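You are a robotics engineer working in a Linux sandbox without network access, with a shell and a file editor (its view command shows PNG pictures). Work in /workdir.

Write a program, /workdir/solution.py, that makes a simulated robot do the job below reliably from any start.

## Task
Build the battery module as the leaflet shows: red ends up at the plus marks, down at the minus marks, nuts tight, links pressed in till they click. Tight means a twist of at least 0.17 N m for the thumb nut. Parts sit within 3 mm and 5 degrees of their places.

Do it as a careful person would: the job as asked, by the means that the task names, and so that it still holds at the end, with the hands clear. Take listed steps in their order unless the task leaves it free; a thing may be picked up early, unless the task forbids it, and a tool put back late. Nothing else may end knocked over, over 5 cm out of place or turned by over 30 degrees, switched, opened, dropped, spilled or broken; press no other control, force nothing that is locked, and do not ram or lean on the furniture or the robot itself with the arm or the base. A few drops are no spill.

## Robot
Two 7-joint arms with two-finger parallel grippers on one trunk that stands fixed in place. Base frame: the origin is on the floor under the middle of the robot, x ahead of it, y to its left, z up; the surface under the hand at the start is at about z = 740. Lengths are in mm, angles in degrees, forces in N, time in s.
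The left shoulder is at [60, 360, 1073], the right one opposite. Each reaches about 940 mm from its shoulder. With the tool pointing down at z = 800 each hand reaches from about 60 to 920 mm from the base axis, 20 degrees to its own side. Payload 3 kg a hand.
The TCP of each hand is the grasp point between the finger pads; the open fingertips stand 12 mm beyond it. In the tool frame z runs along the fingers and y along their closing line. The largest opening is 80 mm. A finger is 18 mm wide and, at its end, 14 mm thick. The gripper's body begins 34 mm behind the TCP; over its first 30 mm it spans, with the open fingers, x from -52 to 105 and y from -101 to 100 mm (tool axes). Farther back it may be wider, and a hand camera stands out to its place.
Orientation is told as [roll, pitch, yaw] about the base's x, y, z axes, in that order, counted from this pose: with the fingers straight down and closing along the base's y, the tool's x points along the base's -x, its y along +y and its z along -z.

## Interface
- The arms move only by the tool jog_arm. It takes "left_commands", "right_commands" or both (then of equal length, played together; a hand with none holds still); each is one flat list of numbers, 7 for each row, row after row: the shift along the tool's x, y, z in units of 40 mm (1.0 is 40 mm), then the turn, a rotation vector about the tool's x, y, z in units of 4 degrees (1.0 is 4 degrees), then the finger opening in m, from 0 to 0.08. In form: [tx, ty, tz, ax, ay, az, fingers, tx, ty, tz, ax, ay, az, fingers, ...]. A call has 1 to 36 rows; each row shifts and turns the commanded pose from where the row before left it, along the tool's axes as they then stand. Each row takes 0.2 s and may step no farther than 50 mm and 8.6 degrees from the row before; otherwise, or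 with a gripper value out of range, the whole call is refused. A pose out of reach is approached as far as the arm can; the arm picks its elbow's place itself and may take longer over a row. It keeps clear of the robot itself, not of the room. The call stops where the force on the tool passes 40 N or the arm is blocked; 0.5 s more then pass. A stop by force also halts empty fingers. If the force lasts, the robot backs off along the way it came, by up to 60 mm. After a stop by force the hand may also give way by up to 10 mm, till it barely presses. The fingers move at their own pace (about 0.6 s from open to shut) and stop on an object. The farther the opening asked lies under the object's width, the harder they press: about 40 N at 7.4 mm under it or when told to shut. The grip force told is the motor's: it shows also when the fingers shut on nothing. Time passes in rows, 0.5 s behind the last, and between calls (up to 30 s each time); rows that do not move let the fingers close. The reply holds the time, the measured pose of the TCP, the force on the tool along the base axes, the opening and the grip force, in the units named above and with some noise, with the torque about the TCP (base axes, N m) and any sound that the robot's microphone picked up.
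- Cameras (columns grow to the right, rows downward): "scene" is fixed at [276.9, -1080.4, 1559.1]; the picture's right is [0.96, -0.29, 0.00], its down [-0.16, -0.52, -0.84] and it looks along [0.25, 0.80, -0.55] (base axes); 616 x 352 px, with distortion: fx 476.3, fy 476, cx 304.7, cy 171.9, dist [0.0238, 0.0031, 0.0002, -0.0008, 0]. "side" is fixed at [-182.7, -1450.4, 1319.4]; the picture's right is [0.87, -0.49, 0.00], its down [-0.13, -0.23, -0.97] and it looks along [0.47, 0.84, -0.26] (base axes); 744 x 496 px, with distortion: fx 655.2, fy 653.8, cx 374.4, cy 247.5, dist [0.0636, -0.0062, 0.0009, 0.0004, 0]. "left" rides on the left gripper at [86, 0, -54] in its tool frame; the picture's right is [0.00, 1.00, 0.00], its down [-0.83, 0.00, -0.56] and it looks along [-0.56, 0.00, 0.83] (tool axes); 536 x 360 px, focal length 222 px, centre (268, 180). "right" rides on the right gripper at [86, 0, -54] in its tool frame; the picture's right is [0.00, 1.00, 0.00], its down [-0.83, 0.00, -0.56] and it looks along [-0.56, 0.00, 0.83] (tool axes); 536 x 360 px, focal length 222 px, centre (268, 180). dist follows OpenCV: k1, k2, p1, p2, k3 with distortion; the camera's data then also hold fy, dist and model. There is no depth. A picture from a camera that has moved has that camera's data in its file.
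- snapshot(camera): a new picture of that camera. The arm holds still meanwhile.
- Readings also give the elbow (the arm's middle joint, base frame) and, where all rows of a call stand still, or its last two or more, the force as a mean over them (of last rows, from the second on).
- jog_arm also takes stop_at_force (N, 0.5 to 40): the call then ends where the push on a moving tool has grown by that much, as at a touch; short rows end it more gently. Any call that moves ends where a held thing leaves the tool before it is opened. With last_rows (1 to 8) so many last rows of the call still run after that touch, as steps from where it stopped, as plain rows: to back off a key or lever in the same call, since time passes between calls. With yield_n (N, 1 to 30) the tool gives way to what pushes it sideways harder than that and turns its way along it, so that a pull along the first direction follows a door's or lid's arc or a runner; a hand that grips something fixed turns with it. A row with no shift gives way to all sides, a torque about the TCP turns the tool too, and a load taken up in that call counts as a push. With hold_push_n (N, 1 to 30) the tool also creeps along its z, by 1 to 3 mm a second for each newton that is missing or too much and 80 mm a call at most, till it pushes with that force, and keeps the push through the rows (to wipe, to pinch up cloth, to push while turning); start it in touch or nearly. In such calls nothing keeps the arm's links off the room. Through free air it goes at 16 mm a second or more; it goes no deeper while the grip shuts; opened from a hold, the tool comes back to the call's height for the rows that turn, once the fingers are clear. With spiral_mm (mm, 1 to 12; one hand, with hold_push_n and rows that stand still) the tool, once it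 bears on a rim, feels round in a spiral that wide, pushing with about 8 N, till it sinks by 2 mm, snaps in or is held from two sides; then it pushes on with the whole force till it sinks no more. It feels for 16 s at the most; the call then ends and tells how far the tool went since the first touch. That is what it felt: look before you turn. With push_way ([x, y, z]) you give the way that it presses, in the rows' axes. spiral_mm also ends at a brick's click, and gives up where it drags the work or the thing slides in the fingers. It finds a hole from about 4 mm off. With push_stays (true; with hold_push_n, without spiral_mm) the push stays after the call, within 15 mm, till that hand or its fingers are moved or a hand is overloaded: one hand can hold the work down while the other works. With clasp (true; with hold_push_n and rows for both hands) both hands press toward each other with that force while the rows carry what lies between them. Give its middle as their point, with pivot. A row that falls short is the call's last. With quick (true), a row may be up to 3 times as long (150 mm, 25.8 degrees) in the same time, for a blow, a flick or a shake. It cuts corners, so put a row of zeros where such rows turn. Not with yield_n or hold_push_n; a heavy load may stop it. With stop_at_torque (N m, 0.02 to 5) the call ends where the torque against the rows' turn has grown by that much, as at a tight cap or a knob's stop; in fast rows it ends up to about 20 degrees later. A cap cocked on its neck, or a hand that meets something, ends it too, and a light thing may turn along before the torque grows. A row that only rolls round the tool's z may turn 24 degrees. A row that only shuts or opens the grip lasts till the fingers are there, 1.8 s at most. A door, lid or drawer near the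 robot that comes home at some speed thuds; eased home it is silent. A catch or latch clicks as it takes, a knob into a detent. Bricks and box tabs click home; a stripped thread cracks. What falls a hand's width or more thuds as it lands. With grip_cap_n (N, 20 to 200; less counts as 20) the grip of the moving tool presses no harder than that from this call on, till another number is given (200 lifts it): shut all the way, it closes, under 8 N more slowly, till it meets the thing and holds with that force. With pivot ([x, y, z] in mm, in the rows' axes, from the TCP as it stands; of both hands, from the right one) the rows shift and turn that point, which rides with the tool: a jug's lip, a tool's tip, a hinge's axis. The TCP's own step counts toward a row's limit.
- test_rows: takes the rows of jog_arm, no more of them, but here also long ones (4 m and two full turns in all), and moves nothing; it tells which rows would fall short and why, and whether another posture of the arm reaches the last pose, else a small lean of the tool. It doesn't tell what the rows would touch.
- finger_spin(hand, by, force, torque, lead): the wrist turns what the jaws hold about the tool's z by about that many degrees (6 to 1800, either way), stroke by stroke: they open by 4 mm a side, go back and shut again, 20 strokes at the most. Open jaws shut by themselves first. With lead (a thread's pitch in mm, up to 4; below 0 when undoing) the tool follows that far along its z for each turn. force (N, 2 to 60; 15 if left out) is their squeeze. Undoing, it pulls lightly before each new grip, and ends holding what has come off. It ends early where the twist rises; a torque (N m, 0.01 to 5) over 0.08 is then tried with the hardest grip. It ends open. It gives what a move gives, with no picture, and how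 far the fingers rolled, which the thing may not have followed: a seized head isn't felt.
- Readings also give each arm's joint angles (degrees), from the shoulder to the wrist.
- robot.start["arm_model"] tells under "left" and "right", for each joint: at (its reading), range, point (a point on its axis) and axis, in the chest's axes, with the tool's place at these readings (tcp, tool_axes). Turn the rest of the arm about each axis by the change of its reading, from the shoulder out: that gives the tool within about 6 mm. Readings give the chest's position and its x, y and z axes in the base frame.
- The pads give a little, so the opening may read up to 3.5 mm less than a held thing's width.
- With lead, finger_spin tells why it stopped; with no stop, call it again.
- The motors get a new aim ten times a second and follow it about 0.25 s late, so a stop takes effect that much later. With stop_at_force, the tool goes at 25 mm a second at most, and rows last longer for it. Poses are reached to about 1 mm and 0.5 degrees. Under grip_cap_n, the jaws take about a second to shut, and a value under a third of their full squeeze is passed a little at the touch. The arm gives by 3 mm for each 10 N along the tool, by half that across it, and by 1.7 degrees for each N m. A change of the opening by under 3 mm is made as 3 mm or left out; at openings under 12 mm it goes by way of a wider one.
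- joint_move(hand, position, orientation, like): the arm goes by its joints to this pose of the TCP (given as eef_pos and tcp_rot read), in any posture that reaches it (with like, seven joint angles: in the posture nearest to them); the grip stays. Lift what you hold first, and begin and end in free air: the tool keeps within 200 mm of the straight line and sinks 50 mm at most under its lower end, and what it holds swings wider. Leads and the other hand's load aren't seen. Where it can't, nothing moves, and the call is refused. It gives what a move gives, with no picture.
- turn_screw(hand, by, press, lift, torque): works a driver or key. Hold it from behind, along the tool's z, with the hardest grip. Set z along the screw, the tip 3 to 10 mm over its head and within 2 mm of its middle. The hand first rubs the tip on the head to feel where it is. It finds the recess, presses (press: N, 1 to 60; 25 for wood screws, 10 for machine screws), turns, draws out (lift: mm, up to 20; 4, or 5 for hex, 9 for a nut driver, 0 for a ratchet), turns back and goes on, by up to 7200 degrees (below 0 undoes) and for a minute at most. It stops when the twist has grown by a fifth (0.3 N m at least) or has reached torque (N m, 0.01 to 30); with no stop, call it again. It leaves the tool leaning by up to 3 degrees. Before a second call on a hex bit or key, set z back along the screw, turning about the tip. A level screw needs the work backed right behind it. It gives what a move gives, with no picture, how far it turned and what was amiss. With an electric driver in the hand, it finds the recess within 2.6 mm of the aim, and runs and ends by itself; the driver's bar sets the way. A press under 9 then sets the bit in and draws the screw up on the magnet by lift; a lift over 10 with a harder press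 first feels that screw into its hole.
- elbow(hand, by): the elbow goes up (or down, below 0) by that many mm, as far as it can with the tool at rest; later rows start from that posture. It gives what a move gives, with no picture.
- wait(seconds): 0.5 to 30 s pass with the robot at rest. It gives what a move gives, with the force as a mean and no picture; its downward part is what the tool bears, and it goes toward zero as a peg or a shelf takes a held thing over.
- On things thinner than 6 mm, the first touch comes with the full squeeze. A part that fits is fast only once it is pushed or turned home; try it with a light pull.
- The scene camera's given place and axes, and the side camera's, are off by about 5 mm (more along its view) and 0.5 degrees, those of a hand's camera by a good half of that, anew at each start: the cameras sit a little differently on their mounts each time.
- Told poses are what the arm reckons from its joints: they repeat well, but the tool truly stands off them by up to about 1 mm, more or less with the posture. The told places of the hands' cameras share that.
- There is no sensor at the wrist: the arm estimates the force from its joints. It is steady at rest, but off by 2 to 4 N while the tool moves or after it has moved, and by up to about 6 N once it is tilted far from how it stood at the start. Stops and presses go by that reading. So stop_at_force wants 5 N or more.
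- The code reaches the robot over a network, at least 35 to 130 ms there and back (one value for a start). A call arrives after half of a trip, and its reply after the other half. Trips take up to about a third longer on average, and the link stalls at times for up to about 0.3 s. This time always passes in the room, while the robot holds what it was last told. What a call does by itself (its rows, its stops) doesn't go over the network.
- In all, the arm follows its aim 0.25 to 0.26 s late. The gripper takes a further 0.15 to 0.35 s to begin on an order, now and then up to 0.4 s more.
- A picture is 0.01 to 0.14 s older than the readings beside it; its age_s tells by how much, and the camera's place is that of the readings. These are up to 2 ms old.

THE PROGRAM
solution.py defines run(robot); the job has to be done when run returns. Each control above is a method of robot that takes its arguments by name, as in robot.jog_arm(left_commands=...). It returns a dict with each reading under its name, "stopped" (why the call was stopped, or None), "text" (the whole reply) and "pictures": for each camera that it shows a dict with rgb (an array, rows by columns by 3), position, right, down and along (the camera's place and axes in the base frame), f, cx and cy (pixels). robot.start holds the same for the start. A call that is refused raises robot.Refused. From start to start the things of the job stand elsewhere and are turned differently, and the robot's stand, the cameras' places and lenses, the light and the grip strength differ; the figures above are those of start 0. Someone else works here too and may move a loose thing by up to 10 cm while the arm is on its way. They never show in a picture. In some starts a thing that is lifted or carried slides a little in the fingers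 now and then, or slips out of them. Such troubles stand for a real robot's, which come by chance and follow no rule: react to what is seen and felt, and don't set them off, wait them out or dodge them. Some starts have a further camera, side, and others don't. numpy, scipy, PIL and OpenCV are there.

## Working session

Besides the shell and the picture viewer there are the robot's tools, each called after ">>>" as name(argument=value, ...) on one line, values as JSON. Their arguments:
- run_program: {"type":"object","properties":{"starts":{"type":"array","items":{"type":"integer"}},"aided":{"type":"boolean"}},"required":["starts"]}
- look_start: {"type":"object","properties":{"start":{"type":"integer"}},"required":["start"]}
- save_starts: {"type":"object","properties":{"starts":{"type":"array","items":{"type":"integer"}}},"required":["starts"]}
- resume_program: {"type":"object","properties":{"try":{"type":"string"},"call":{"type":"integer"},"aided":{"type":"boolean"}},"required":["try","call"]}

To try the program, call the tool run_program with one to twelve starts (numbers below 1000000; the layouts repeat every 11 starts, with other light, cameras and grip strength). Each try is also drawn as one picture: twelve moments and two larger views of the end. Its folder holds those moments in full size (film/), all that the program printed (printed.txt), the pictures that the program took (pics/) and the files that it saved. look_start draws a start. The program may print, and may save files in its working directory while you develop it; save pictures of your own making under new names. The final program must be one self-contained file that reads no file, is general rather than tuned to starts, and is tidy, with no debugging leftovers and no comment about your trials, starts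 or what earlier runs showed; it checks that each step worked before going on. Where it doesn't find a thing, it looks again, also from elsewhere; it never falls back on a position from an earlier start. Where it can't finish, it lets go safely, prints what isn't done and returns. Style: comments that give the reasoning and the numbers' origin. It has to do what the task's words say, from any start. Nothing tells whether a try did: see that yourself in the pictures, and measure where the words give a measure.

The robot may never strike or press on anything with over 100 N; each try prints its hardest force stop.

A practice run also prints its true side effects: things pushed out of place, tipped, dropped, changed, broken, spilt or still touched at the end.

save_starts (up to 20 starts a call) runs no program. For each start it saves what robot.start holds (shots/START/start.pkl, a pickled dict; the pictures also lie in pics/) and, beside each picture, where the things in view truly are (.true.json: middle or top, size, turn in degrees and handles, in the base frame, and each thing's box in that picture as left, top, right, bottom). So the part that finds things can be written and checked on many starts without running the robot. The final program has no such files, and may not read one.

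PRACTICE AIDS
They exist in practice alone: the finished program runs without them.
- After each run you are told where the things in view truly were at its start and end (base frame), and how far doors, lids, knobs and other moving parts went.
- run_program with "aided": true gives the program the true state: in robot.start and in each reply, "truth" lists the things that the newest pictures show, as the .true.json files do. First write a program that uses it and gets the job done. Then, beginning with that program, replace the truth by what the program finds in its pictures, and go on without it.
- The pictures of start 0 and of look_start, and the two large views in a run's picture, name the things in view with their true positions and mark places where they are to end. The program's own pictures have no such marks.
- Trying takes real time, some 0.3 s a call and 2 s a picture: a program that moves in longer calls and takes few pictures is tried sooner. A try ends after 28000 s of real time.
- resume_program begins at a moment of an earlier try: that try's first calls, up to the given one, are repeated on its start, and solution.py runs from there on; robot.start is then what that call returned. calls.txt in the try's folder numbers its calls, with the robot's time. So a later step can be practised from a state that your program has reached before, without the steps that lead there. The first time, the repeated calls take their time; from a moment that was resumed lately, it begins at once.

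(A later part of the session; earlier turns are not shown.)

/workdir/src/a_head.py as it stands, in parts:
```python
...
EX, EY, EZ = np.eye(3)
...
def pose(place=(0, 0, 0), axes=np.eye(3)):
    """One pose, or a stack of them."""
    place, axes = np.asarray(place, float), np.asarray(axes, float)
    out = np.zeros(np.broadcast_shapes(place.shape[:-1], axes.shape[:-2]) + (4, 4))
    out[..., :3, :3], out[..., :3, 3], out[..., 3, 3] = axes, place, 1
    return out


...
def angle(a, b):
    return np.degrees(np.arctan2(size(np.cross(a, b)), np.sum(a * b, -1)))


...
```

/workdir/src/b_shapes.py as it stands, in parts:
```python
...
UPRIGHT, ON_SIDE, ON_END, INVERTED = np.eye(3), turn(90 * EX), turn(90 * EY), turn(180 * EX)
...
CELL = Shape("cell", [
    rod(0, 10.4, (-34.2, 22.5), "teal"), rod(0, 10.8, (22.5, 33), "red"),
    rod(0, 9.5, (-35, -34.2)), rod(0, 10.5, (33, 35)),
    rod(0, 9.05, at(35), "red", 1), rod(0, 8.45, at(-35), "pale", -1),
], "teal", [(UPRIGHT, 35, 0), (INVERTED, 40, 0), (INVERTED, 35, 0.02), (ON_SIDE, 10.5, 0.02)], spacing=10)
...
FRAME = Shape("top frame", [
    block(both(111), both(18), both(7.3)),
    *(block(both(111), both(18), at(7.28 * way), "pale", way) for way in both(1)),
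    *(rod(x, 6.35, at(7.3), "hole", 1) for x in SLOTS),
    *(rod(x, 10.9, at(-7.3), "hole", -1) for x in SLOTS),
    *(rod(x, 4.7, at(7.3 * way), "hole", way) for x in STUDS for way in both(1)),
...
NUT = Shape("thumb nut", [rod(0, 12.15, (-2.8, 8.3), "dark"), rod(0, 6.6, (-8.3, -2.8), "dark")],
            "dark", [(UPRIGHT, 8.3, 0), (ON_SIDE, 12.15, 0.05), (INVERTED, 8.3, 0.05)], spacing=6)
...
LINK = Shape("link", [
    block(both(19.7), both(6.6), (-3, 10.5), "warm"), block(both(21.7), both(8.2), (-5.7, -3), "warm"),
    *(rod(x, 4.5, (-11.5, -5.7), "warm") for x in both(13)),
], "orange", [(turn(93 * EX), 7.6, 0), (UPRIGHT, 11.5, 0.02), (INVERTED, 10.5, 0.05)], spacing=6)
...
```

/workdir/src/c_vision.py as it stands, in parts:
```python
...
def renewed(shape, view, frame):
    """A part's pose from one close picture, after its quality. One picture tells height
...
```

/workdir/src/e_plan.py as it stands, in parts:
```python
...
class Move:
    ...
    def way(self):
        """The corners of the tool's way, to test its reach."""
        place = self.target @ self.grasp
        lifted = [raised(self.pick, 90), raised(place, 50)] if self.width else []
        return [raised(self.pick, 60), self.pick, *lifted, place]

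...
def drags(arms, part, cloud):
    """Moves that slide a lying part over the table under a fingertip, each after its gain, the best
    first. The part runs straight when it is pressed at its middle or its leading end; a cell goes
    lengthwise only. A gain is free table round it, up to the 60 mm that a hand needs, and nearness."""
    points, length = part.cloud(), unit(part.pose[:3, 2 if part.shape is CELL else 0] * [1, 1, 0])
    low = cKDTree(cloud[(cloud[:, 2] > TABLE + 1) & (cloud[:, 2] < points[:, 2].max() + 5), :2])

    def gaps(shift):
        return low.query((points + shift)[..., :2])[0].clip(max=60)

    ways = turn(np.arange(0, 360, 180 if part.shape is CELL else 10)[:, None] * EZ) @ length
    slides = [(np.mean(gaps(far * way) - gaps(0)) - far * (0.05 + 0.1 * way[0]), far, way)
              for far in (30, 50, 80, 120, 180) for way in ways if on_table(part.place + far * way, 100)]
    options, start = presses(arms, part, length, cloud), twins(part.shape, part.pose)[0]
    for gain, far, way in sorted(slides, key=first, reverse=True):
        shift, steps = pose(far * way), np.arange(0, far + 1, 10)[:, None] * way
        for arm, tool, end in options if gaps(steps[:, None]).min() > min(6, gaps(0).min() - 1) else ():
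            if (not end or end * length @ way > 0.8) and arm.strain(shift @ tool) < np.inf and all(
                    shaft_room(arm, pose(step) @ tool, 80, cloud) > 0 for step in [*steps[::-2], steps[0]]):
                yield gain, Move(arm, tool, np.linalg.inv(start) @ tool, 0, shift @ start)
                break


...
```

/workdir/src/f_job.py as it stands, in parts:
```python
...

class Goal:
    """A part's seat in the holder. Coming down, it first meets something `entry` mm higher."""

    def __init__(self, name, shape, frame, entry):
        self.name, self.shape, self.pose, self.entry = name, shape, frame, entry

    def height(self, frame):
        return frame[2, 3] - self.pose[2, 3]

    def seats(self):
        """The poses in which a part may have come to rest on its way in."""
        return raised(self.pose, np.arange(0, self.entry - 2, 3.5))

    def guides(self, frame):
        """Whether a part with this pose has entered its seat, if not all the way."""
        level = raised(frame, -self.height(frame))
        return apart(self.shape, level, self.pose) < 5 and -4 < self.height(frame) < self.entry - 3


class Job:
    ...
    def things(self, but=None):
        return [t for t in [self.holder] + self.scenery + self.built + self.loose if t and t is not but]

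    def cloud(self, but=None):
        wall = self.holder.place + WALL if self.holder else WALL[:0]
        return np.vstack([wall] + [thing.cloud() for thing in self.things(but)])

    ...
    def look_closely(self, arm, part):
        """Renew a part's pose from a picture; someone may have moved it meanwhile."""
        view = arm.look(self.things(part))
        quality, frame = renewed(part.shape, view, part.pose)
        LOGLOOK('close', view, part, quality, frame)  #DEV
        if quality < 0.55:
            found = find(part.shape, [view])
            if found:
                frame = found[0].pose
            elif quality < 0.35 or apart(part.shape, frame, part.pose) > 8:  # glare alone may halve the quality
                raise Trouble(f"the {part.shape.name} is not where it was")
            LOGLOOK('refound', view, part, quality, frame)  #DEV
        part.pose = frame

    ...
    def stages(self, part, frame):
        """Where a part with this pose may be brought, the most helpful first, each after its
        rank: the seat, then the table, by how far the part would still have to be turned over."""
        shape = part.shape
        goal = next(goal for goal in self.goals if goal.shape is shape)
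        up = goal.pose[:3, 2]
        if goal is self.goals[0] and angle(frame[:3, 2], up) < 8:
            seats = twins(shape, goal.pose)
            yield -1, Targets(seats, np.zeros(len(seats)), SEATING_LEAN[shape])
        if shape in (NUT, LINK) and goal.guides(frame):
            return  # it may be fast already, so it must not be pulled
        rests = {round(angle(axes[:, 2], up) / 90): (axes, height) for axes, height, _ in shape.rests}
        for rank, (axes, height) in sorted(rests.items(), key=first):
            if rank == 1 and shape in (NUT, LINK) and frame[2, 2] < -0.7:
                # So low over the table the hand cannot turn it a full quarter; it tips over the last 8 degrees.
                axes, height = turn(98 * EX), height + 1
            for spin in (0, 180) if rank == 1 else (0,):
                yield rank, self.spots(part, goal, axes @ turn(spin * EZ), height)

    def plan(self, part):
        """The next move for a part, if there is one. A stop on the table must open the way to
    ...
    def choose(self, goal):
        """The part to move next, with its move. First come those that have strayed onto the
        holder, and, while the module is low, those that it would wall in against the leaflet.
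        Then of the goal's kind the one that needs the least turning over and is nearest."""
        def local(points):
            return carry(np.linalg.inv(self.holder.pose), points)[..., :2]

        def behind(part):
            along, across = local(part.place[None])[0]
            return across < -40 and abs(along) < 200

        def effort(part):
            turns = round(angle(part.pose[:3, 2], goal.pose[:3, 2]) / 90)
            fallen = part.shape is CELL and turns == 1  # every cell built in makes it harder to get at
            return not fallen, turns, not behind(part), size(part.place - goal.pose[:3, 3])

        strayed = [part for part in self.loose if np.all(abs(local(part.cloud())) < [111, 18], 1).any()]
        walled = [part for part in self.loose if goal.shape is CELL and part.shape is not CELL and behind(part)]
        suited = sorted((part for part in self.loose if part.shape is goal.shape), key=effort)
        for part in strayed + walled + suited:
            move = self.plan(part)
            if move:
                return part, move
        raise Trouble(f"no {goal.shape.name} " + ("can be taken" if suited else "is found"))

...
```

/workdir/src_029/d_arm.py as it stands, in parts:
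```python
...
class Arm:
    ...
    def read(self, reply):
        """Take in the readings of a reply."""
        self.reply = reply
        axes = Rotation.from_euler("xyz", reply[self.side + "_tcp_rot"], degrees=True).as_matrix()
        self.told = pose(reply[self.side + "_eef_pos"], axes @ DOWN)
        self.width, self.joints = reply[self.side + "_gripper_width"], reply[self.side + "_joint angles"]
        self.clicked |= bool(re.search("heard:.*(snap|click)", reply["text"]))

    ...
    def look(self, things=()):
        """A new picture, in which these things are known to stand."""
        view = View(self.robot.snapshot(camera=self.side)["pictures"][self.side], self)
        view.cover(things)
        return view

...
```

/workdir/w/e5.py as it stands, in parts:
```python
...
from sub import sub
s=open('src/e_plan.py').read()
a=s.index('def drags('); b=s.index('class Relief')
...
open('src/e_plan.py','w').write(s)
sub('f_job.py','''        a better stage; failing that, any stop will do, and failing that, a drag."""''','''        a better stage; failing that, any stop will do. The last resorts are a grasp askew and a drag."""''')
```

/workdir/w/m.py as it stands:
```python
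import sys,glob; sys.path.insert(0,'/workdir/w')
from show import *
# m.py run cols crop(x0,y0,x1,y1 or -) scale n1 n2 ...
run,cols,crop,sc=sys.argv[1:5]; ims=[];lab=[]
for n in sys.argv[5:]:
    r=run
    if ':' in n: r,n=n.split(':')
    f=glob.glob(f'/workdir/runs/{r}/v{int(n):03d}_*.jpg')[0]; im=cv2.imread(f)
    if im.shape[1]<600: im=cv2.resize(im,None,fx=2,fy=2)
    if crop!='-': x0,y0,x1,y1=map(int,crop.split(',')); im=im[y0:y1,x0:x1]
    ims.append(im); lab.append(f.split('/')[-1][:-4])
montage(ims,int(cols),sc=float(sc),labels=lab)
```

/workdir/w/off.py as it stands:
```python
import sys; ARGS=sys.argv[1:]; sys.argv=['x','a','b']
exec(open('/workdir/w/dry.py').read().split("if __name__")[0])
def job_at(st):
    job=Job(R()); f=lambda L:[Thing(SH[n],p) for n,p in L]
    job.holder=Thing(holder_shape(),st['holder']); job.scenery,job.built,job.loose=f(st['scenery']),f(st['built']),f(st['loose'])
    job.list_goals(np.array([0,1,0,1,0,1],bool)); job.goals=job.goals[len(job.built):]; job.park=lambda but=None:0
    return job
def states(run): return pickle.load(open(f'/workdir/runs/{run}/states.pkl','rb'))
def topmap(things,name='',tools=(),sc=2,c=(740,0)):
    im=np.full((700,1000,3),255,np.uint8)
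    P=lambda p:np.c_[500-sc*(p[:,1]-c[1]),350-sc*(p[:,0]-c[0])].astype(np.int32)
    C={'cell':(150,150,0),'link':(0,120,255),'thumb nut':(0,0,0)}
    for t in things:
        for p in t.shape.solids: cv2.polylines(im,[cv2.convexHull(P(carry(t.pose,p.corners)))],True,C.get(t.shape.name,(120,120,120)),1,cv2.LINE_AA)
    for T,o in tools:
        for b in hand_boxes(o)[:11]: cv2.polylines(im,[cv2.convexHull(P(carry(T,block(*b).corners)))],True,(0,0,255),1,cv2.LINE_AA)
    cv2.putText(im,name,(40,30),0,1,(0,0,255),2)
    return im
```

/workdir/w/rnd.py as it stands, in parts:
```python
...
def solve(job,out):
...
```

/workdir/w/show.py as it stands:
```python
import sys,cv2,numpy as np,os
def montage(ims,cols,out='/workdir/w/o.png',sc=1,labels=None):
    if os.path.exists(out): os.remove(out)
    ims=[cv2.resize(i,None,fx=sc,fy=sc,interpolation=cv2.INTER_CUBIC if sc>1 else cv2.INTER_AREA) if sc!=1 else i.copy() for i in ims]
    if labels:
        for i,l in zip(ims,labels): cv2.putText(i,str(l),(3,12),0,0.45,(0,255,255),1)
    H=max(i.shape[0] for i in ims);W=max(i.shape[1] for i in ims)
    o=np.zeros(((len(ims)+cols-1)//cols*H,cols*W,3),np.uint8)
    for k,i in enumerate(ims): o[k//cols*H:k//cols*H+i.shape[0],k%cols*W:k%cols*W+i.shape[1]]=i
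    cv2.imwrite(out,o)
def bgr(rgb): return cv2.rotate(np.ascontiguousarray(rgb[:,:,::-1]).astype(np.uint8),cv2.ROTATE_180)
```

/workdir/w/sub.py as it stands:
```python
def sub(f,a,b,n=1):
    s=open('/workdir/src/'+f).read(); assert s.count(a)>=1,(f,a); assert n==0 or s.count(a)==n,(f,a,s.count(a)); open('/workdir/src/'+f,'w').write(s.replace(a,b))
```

```bash
cd /workdir; grep "top frame\|TROUBLE" runs/030_start94/log.txt | grep -v cand | cut -c1-170 | head -30; for s in 61 83 105; do echo $s; grep "top frame" runs/030_start$s/log.txt | grep -v "cand\|found" | cut -c1-170; done; grep -B8 -A3 "TROUBLE the right arm" runs/030_start70/log.txt | cut -c1-220;  grep -B12 "TROUBLE the fingers missed" runs/030_start73/log.txt | cut -c1-200
```

```text
 102.2   found top frame [ 756.6 -191.9  747.5] tilt 0.4 yaw 93.5
 133.9   move right top frame pick [ 756.6 -237.9  766.9] lean 0 yaw 0 open 80 -> table [ 747.5 -317.3  766.9] lean 0 yaw 0
 141.1   close#13 top frame q 0.93 [ 756.6 -191.9  747.5] tilt 0.1 yaw 93.5 moved [-0.  -0.   0.1]
 154.6   move right top frame pick [ 753.8 -369.4  757.8] lean 54 yaw -87 open 52.0 -> table [ 420.7 -469.8  951. ] lean 36 yaw 90
 162.0   close#14 top frame q 0.92 [ 748.6 -269.9  747.4] tilt 0.0 yaw 93.5 moved [ 0.9 -0.3 -0.1]
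 178.1   load#15 top frame share 0.57 shift(tool) [ 0.13 -0.41  0.28] turn [ 0.2  -0.14 -0.11]
 421.3   move right top frame pick [ 420.7 -469.5  851. ] lean 57 yaw 90 open 52.0 -> table [ 420.7 -459.5  757.2] lean 33 yaw 30
 427.5   close#34 top frame q 0.23 [ 405.4 -397.8  747.2] tilt 0.4 yaw 102.3 moved [ -15.3   61.7 -103.8]
 427.5 TROUBLE the top frame is not where it was
 548.4 TROUBLE no top frame is found
 695.5 TROUBLE no top frame is found
 844.3 TROUBLE no top frame is found
 992.8   found top frame [696.7 -95.3 746.2] tilt 179.7 yaw 90.0
 992.8 TROUBLE no top frame can be taken
1143.2 TROUBLE no top frame is found
1290.8 TROUBLE no top frame is found
1437.3   found top frame [697.  -78.4 745.8] tilt 179.4 yaw 90.0
1437.3 TROUBLE no top frame can be taken
1586.1 TROUBLE no top frame is found
1734.8 TROUBLE no top frame is found
61
 131.3   move right top frame pick [ 755.3 -237.9  766.8] lean 0 yaw 0 open 80 -> table [ 746.3 -317.4  766.8] lean 0 yaw 0
 138.7   close#13 top frame q 0.93 [ 755.3 -192.   747.2] tilt 0.1 yaw -86.5 moved [-0.  -0.2 -0.1]
 152.5   move right top frame pick [ 753.7 -369.7  757.8] lean 54 yaw -86 open 52.0 -> table [ 419.4 -559.6  757.9] lean 54 yaw -90
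 159.5   close#14 top frame q 0.91 [ 748.1 -269.6  747.5] tilt 0.0 yaw -86.3 moved [0.5 0.3 0.2]
 172.3   load#15 top frame share 0.98 shift(tool) [-0.25 -0.22  0.3 ] turn [ 0.08 -0.02 -0.1 ]
 517.4   move right top frame pick [ 419.7 -459.2  754. ] lean 0 yaw 90 open 52.0 -> SEAT [669.4 -99.6 829.8] lean 0 yaw 90
 522.4   close#43 top frame q 0.95 [ 419.3 -459.6  747.4] tilt 0.2 yaw -90.0 moved [-0.5 -0.4 -0. ]
 540.9   load#44 top frame share 0.94 shift(tool) [-0.14 -0.05  4.55] turn [ 0.03  0.09 -0.08]
 547.5   fit_in top frame left -0.9 [0.52 0.58] 
 551.7   check#45 top frame q 0.83 [670.  -99.5 822.1] tilt 0.2 yaw 89.9 moved [ 0.5  0.1 -1.1]
83
 130.6   move right top frame pick [ 756.2 -238.5  767. ] lean 0 yaw 0 open 80 -> table [ 747.1 -317.9  767. ] lean 0 yaw 0
 137.8   close#13 top frame q 0.93 [ 756.2 -192.4  747.5] tilt 0.1 yaw -86.5 moved [-0.   0.   0.2]
 151.3   move right top frame pick [ 754.4 -370.   758.1] lean 54 yaw -86 open 52.0 -> table [ 420.3 -560.1  757.8] lean 54 yaw -90
 158.1   close#14 top frame q 0.92 [ 748.9 -270.5  747.5] tilt 0.0 yaw -86.3 moved [ 0.7 -0.2 -0. ]
 170.7   load#15 top frame share 1.00 shift(tool) [ 0.5  -0.3   0.03] turn [ 0.12 -0.13 -0.12]
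 410.1   move right top frame pick [ 420.3 -460.1  754. ] lean 0 yaw 90 open 52.0 -> SEAT [ 670.3 -100.1  829.9] lean 0 yaw 90
 414.9   close#34 top frame q 0.94 [ 419.8 -459.9  747.4] tilt 0.1 yaw -89.9 moved [-0.5  0.2  0.1]
 431.3   load#35 top frame share 0.94 shift(tool) [ 0.31 -0.   -0.2 ] turn [0.03 0.07 0.18]
 437.6   fit_in top frame left -0.6 [0.33 0.67] 
 440.9   check#36 top frame q 0.83 [670.4 -99.7 822.8] tilt 0.6 yaw 89.7 moved [ 0.1  0.4 -0.4]
105
 122.8   move right top frame pick [ 767.8 -235.2  767. ] lean 0 yaw 15 open 80 -> table [ 758.9 -314.7  767. ] lean 0 yaw 15
 129.9   close#13 top frame q 0.92 [ 756.2 -191.3  747.7] tilt 0.2 yaw 93.7 moved [ 0.4 -0.6  0.1]
 143.0   move right top frame pick [ 754.4 -369.2  761.8] lean 57 yaw -86 open 52.0 -> table [ 370.  -545.4  761.4] lean 57 yaw -120
 150.3   close#14 top frame q 0.87 [ 749.  -269.7  747.5] tilt 0.1 yaw 93.6 moved [ 1.  -0.2 -0.2]
 163.3   load#15 top frame share 0.95 shift(tool) [ 0.3  -0.84 -1.08] turn [ 0.41  0.06 -0.31]
 386.9   move right top frame pick [ 420.  -458.8  754. ] lean 0 yaw 60 open 52.0 -> SEAT [670.  -98.8 829.9] lean 0 yaw 90
 391.4   close#34 top frame q 0.94 [ 419.  -459.5  747.5] tilt 0.0 yaw -119.5 moved [-0.9 -0.7  0.2]
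 403.8   load#35 top frame share 0.96 shift(tool) [-0.06  0.02  0.11] turn [ 0.04 -0.   -0.01]
 410.0   fit_in top frame left -0.7 [ 0.56 -0.44] 
 413.7   check#36 top frame q 0.82 [671.  -98.8 822.2] tilt 0.9 yaw 90.1 moved [ 1.1 -0.  -1. ]
1132.1   close#76 link q 0.71 [ 663.4 -283.9  747.6] tilt 93.0 yaw 93.7 moved [-0.1 -0.2 -0.2]
1133.1     go r [ 677.6 -282.6  802.6] [  -0.  -30. -176.] miss [ 0.9  0.4  0.6  0.2 -0.2  0. ] w 55.5 F [ 2.  3. -0.] j [-7, 81, -173]   
1134.7     go r [ 676.3 -283.1  777.3] [  -0.  -30. -176.] miss [-0.4 -0.1  0.3  0.1 -0.2  0.1] w 55.5 F [-0.  1.  3.] j [-8, 79, -173] {'stop_at_force': 10}  
1136.3     go r [ 676.2 -282.8  757.1] [  -0.  -30. -176.] miss [-0.5  0.2  0.1  0.1 -0.2  0.1] w 55.5 F [1. 3. 2.] j [-8, 78, -173] {'stop_at_force': 10}  
1138.4     go r [ 676.1 -282.8  757. ] [  -0.  -30. -176.] miss [-0.4  0.1 -0.   0.   0.   0. ] w 39.1 F [2. 3. 1.] j [-8, 78, -173]   
1139.2     TEXT elbow right hand out of reach, approached as far as the arm can: row 1
1139.2     elbow right [-1.8, 57.3, 11.6, 75.9, -8.1, 77.6, -172.7] [370.0, -353.0, 1176.1] [-0.4  0.1 -0.   0.   0.   0. ]
1141.2     go r [ 674.1 -284.   795.7] [ 15. -28. 136.] miss [   9.7    4.3   -8.6  -89.9   80.9 -123.8] w 10.6 F [ 3.  2. -0.] j [5, 78, -137]  stopped in row 7 (right hand): the held thing left the tool; the comma 
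1141.2 TROUBLE the right arm did not get through: stopped in row 7 (right hand): the held thing left the tool; the commanded pose is now the measured one
1142.0     go r [ 673.4 -283.7  825.3] [ 15. -28. 136.] miss [-0.7  0.3 -0.4  0.1 -0.1  0.2] w 0.0 F [ 1.  1. -1.] j [5, 81, -136]   
1142.0 TROUBLE the link slipped out of the fingers
1142.8     TEXT elbow right hand out of reach, approached as far as the arm can: row 1
 223.1 MARK call 140
 223.1   move right link pick [723.3 -96.8 762.3] lean 17 yaw 156 open 29.2 -> table [ 659.5 -459.2  756.6] lean 21 yaw 60
 225.6     TEXT elbow right hand out of reach, approached as far as the arm can: row 1
 225.6     elbow right [22.7, 38.0, 5.1, 95.8, 2.8, 43.8, -65.4] [295.9, -252.9, 1271.1] [ 0.   0.   0.   0.1  0.  -0. ]
 226.4     go r [669.3 -34.9 872.7] [ 0. -6. 90.] miss [-0.2 -0.1 -0.2 -0.   0.  -0. ] w 29.5 F [-1.  1.  1.] j [3, 45, -65]   
 230.1     go r [723.7 -96.7 808. ] [ 16.   4. 157.] miss [ 0.4  0.   0.7  0.2 -0.2 -0.2] w 29.5 F [ 1. -0.  3.] j [-21, 64, -120]   
 230.1   close#25 link q 0.64 [718.1 -97.4 755.3] tilt 156.7 yaw -29.9 moved [-3.3  0.3 -1.3]
 231.2     go r [720.2 -96.6 806.1] [ 16.   4. 156.] miss [ 0.1 -0.1  0.1  0.3 -0.   0. ] w 29.5 F [1. 0. 2.] j [-21, 64, -120]   
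 232.8     go r [719.5 -96.9 781.2] [ 16.   3. 156.] miss [-0.6 -0.4  0.2 -0.1  0.3  0.1] w 29.5 F [2. 0. 4.] j [-21, 63, -120] {'stop_at_force': 10}  
 234.3     go r [720.5 -95.9 761. ] [ 16.   3. 156.] miss [ 0.4  0.6 -0.  -0.1  0.3  0.1] w 29.5 F [1. 0. 2.] j [-22, 62, -119] {'stop_at_force': 10}  
 235.7     go r [720.3 -96.  760.8] [ 16.   4. 156.] miss [ 0.   0.2 -0.2 -0.4 -0.3  0. ] w 24.8 F [1. 1. 2.] j [-22, 61, -119]   
 237.4     go r [720.4 -96.  761.1] [ 16.   4. 156.] miss [ 0.1  0.2  0.1 -0.4 -0.3  0. ] w 33.7 F [1. 0. 3.] j [-22, 61, -119]   
 237.4 TROUBLE the fingers missed the link
```

```bash
cd /workdir; python w/m.py 030_start94 2 - 0.7 15 34 025_start53:70 025_start58:60
```

```text
(no output)
```

View /workdir/w/o.png

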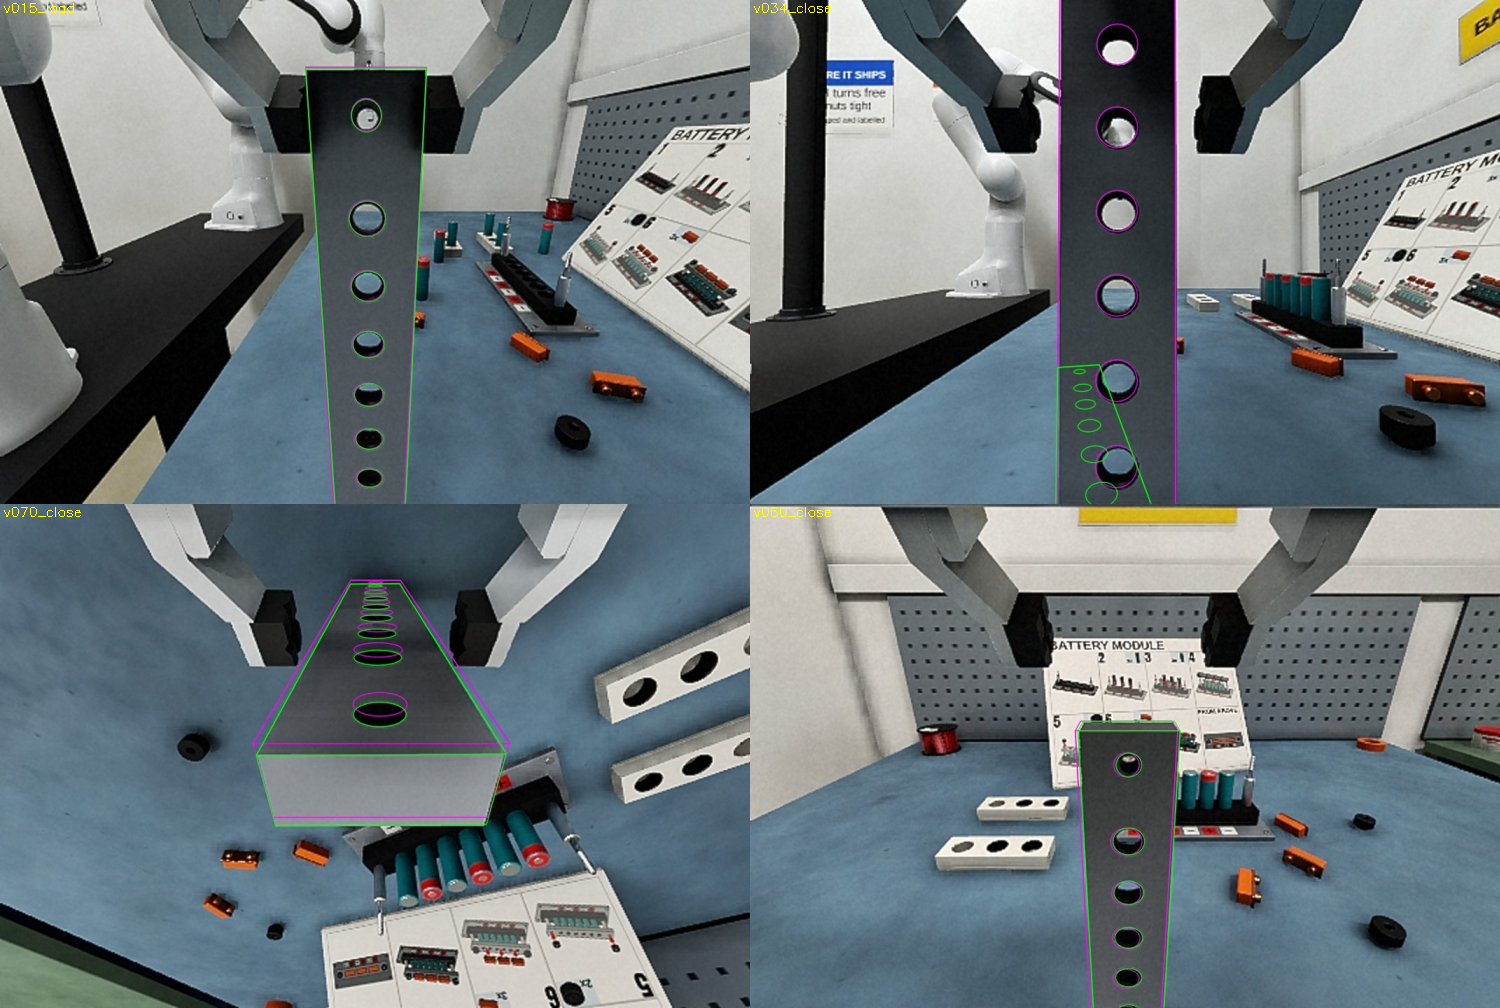

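```bash
cd /workdir; export OMP_NUM_THREADS=1 OPENBLAS_NUM_THREADS=1; cat > w/t23.py <<'E'
exec(open('/workdir/w/off.py').read())
ims=[]
for run in ARGS:
    S=states(run); job=job_at(S[min(S)]); part=[p for p in job.loose if p.shape is FRAME][0]; t=time.time()
    print(run,[(round(g),(m.target[:3,3]-part.place)[:2].round().tolist()) for g,m in itertools.islice(drags(job.arms,part,job.cloud(part)),6)])
    for _ in range(3):
        m=job.plan(part); print('  ',part.place,m.pick[:3,3],round(angle(m.pick[:3,2],-EZ)),m.target[:3,3],m.width,round(time.time()-t)); part.pose=m.target
        if m.width: break
        im=topmap(job.things(),c=(700,-260))
cv2.imwrite('/workdir/w/o.png',im)
E
cat > w/e6.py <<'E'
import sys; sys.path.insert(0,'w')
from sub import sub
sub('e_plan.py','180 if part.shape is CELL else 10)','180 if part.shape is CELL else 5)')
E
python w/e6.py; python w/t23.py 030_start61 030_start83 030_start105 023_start39 029_start72 030_start94
```

```text
030_start61 [(6, [-4.0, -180.0]), (1, [-3.0, -120.0]), (-1, [-3.0, -30.0]), (-1, [-9.0, -79.0]), (-1, [-6.0, -29.0]), (-1, [-1.0, -30.0])]
   [ 755.3 -191.9  747.3] [ 755.3 -237.9  766.8] 0 [ 750.8 -371.8  747.3] 0 6
   [ 750.8 -371.8  747.3] [ 752.7 -401.8  756.6] 21 [ 419.4 -459.6  747.3] 36 6
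030_start83 [(6, [-5.0, -180.0]), (1, [-3.0, -120.0]), (-1, [-3.0, -30.0]), (-1, [-6.0, -29.0]), (-1, [-9.0, -79.0]), (-1, [-6.0, -50.0])]
   [ 756.2 -192.5  747.4] [ 756.2 -238.5  767. ] 0 [ 751.4 -372.4  747.4] 0 6
   [ 751.4 -372.4  747.4] [ 753.3 -402.3  756.7] 21 [ 420.3 -460.1  747.3] 36 7
030_start105 [(6, [-4.0, -180.0]), (0, [-3.0, -120.0]), (-1, [-3.0, -30.0]), (-1, [-1.0, -30.0]), (-1, [-6.0, -29.0]), (-1, [-9.0, -80.0])]
   [ 755.9 -190.7  747.6] [ 767.8 -235.2  767. ] 0 [ 751.5 -370.7  747.6] 0 6
   [ 751.5 -370.7  747.6] [ 753.4 -400.6  756.9] 21 [ 420.  -458.8  747.3] 36 7
023_start39 [(6, [-4.0, -180.0]), (0, [-3.0, -120.0]), (0, [-6.0, -29.0]), (-1, [-8.0, -29.0]), (-1, [-3.0, -30.0]), (-1, [-6.0, -50.0])]
   [ 755.4 -191.7  747.4] [ 755.4 -237.7  766.9] 0 [ 751.  -371.7  747.4] 0 6
   [ 751.  -371.7  747.4] [ 752.9 -401.6  756.9] 24 [ 419.4 -459.6  747.3] 36 7
029_start72 [(6, [-5.0, -180.0]), (1, [-3.0, -120.0]), (-1, [-3.0, -30.0]), (-1, [-9.0, -79.0]), (-1, [-6.0, -29.0]), (-1, [-6.0, -50.0])]
   [ 756.3 -192.6  747.5] [ 756.3 -238.6  767. ] 0 [ 751.7 -372.5  747.5] 0 6
   [ 751.7 -372.5  747.5] [ 753.5 -402.5  756.8] 21 [ 420.4 -460.2  747.3] 36 7
030_start94 [(6, [-5.0, -180.0]), (0, [-3.0, -120.0]), (-1, [-3.0, -30.0]), (-1, [-1.0, -30.0]), (-1, [-6.0, -29.0]), (-1, [-6.0, -50.0])]
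   [ 756.6 -191.9  747.5] [ 756.6 -237.9  766.9] 0 [ 751.9 -371.8  747.5] 0 6
   [ 751.9 -371.8  747.5] [ 753.7 -401.7  757. ] 24 [ 420.7 -459.5  747.3] 36 7
```

View /workdir/w/o.png

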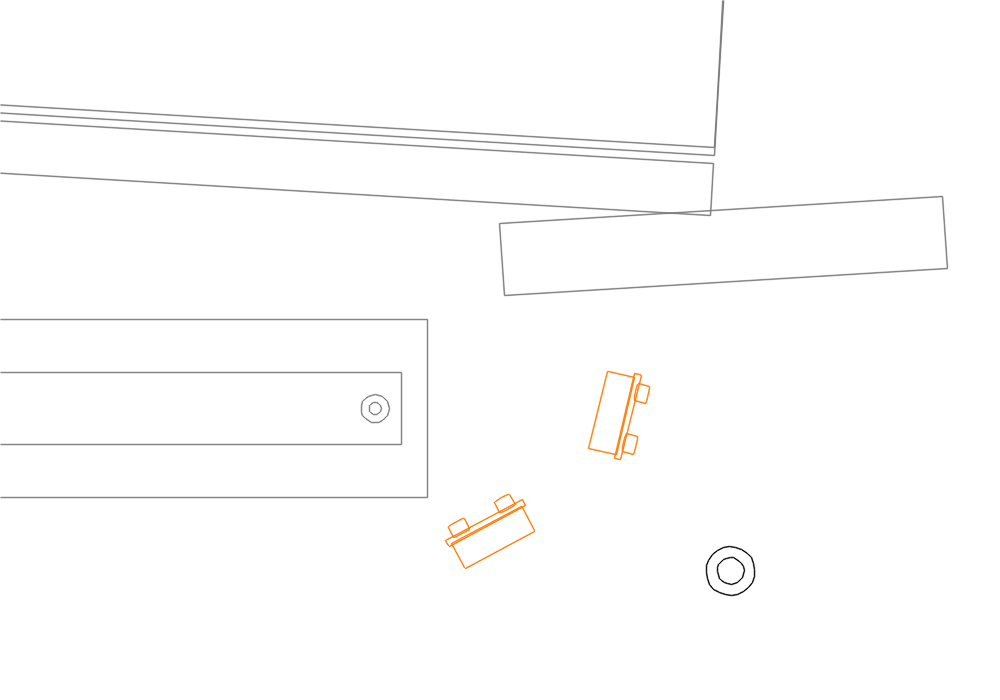

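```bash
cd /workdir; export OMP_NUM_THREADS=1 OPENBLAS_NUM_THREADS=1; cat > w/e7.py <<'E'
import sys; sys.path.insert(0,'w')
from sub import sub
sub('e_plan.py','far * (0.05 + 0.1 * way[0])','far * (0.02 + 0.1 * way[0])')
sub('f_job.py','''        for rank, (axes, height) in sorted(rests.items(), key=first):
            if rank == 1 and shape in (NUT, LINK) and frame[2, 2] < -0.7:
''','''        overturned = frame[2, 2] < -0.7
        for rank, (axes, height) in sorted(rests.items(), key=first):
            if rank and shape is FRAME and not overturned:
                return  # on end it topples easily, so it is stood up only to be turned over
            if rank == 1 and shape in (NUT, LINK) and overturned:
''')
sub('f_job.py','''        strayed = [part for part in self.loose if np.all(abs(local(part.cloud())) < [111, 18], 1).any()]
''','''        strayed = [part for part in self.loose
                   if on_end(part) or np.all(abs(local(part.cloud())) < [111, 18], 1).any()]
''')
sub('f_job.py','''        """The part to move next, with its move. First come those that have strayed onto the
        holder, and, while the module is low, those that it would wall in against the leaflet.
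        Then of the goal's kind the one that needs the least turning over and is nearest."""''','''        """The part to move next, with its move. First come a frame on end, parts that have strayed
        onto the holder, and, while the module is low, those that it would wall in against the leaflet.
        Then of the goal's kind the one that needs the least turning over and is nearest."""''')
sub('f_job.py','''        view = arm.look(self.things(part))
        quality, frame = renewed(part.shape, view, part.pose)
''','''        if on_end(part):
            return  # its faces then mirror the room; it was just put there, and the fingers' width checks it
        view = arm.look(self.things(part))
        quality, frame = renewed(part.shape, view, part.pose)
''')
sub('f_job.py','''class Goal:
''','''def on_end(part):
    return part.shape is FRAME and abs(part.pose[2, 0]) > 0.95


class Goal:
''')
E
python w/e7.py; grep -n "def withdraw" -A18 src/f_job.py | head -22; cat > w/t24.py <<'E'
exec(open('/workdir/w/off.py').read())
exec('def solve'+open('/workdir/w/rnd.py').read().split('def solve')[1].split("if __name__")[0])
for run in ARGS:
  for late in (0,1):
    S=states(run); keys=sorted(S); k=[k for k in keys if len(S[k]['built'])==6][0] if late else keys[0]
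    job=job_at(S[k]); part=[p for p in job.loose if p.shape is FRAME][0]; t=time.time()
    part.pose=part.pose@pose(axes=INVERTED); job.goals=job.goals[:7-len(job.built)]; out=[]
    try: print(run,late,solve(job,out),out,round(time.time()-t),flush=True)
    except Trouble as e: print(run,late,'FAIL',e,out,flush=True)
E
(python w/t24.py 030_start70 030_start71 030_start73 030_start74 > w/a.txt 2>&1 & python w/t24.py 030_start75 030_start76 030_start77 030_start83 > w/b.txt 2>&1; wait); cat w/a.txt w/b.txt
```

```text
455:    def withdraw(self):
456-        """Put down what a hand still holds, and take both hands out of the work."""
457-        for arm in self.arms:
458-            if arm.part:
459-                arm.reach(raised(arm.aim, 30))
460-                arm.part.pose = arm.load
461-                options = [targets for rank, targets in self.stages(arm.part, arm.load) if rank >= 0]
462-                cloud = self.cloud()
463-                _, target = min((targets.best(arm, arm.grasp, arm.width, cloud) for targets in options), key=first)
464-                if target is None:  # no way of resting suits this grasp, so it is put down as it hangs
465-                    target = pose(options[0].poses[0, :3, 3], arm.load[:3, :3])
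466-                    target = raised(target, TABLE - carry(target, arm.part.shape.corners)[:, 2].min())
467-                self.set_down(arm, target)
468-            elif arm.opening < arm.width - 2:  # shut on a part that stays where it is
469-                arm.go(opening=arm.width + RELEASE, rest=3)
470-        self.park()
471-
472-    def work(self):
473-        """Go through the goals in order; after a trouble, look at everything anew."""
Traceback (most recent call last):
  File "<string>", line 1480, in stages
StopIteration

The above exception was the direct cause of the following exception:

Traceback (most recent call last):
  File "/workdir/w/t24.py", line 8, in <module>
    try: print(run,late,solve(job,out),out,round(time.time()-t),flush=True)
                        ~~~~~^^^^^^^^^
  File "<string>", line 6, in solve
  File "<string>", line 1558, in choose
  File "<string>", line 1513, in plan
RuntimeError: generator raised StopIteration
Traceback (most recent call last):
  File "<string>", line 1480, in stages
StopIteration

The above exception was the direct cause of the following exception:

Traceback (most recent call last):
  File "/workdir/w/t24.py", line 8, in <module>
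    try: print(run,late,solve(job,out),out,round(time.time()-t),flush=True)
                        ~~~~~^^^^^^^^^
  File "<string>", line 6, in solve
  File "<string>", line 1558, in choose
  File "<string>", line 1513, in plan
RuntimeError: generator raised StopIteration
```

```bash
cd /workdir; cat w/t24.py; ls; wc -l src/*; cat w/build.sh
```

```text
exec(open('/workdir/w/off.py').read())
exec('def solve'+open('/workdir/w/rnd.py').read().split('def solve')[1].split("if __name__")[0])
for run in ARGS:
  for late in (0,1):
    S=states(run); keys=sorted(S); k=[k for k in keys if len(S[k]['built'])==6][0] if late else keys[0]
    job=job_at(S[k]); part=[p for p in job.loose if p.shape is FRAME][0]; t=time.time()
    part.pose=part.pose@pose(axes=INVERTED); job.goals=job.goals[:7-len(job.built)]; out=[]
    try: print(run,late,solve(job,out),out,round(time.time()-t),flush=True)
    except Trouble as e: print(run,late,'FAIL',e,out,flush=True)
__pycache__
log.txt
pics
runs
shots
solution.py
src
src_017
src_018
src_022
src_025
src_029
start0
w
   106 src/a_head.py
   155 src/b_shapes.py
   527 src/c_vision.py
   208 src/d_arm.py
   281 src/e_plan.py
   507 src/f_job.py
    30 src/rec.py
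   102 src/z_dev.py
  1916 total
#!/bin/bash
# build.sh dev|final [extra tail]
cd /workdir/src
if [ "$1" = final ]; then cat a_head.py b_shapes.py c_vision.py d_arm.py e_plan.py f_job.py | grep -v '#DEV$' > ../solution.py
else cat a_head.py b_shapes.py c_vision.py d_arm.py e_plan.py f_job.py z_dev.py $2 > ../solution.py; fi
python3 -m py_compile ../solution.py && wc -l ../solution.py
```

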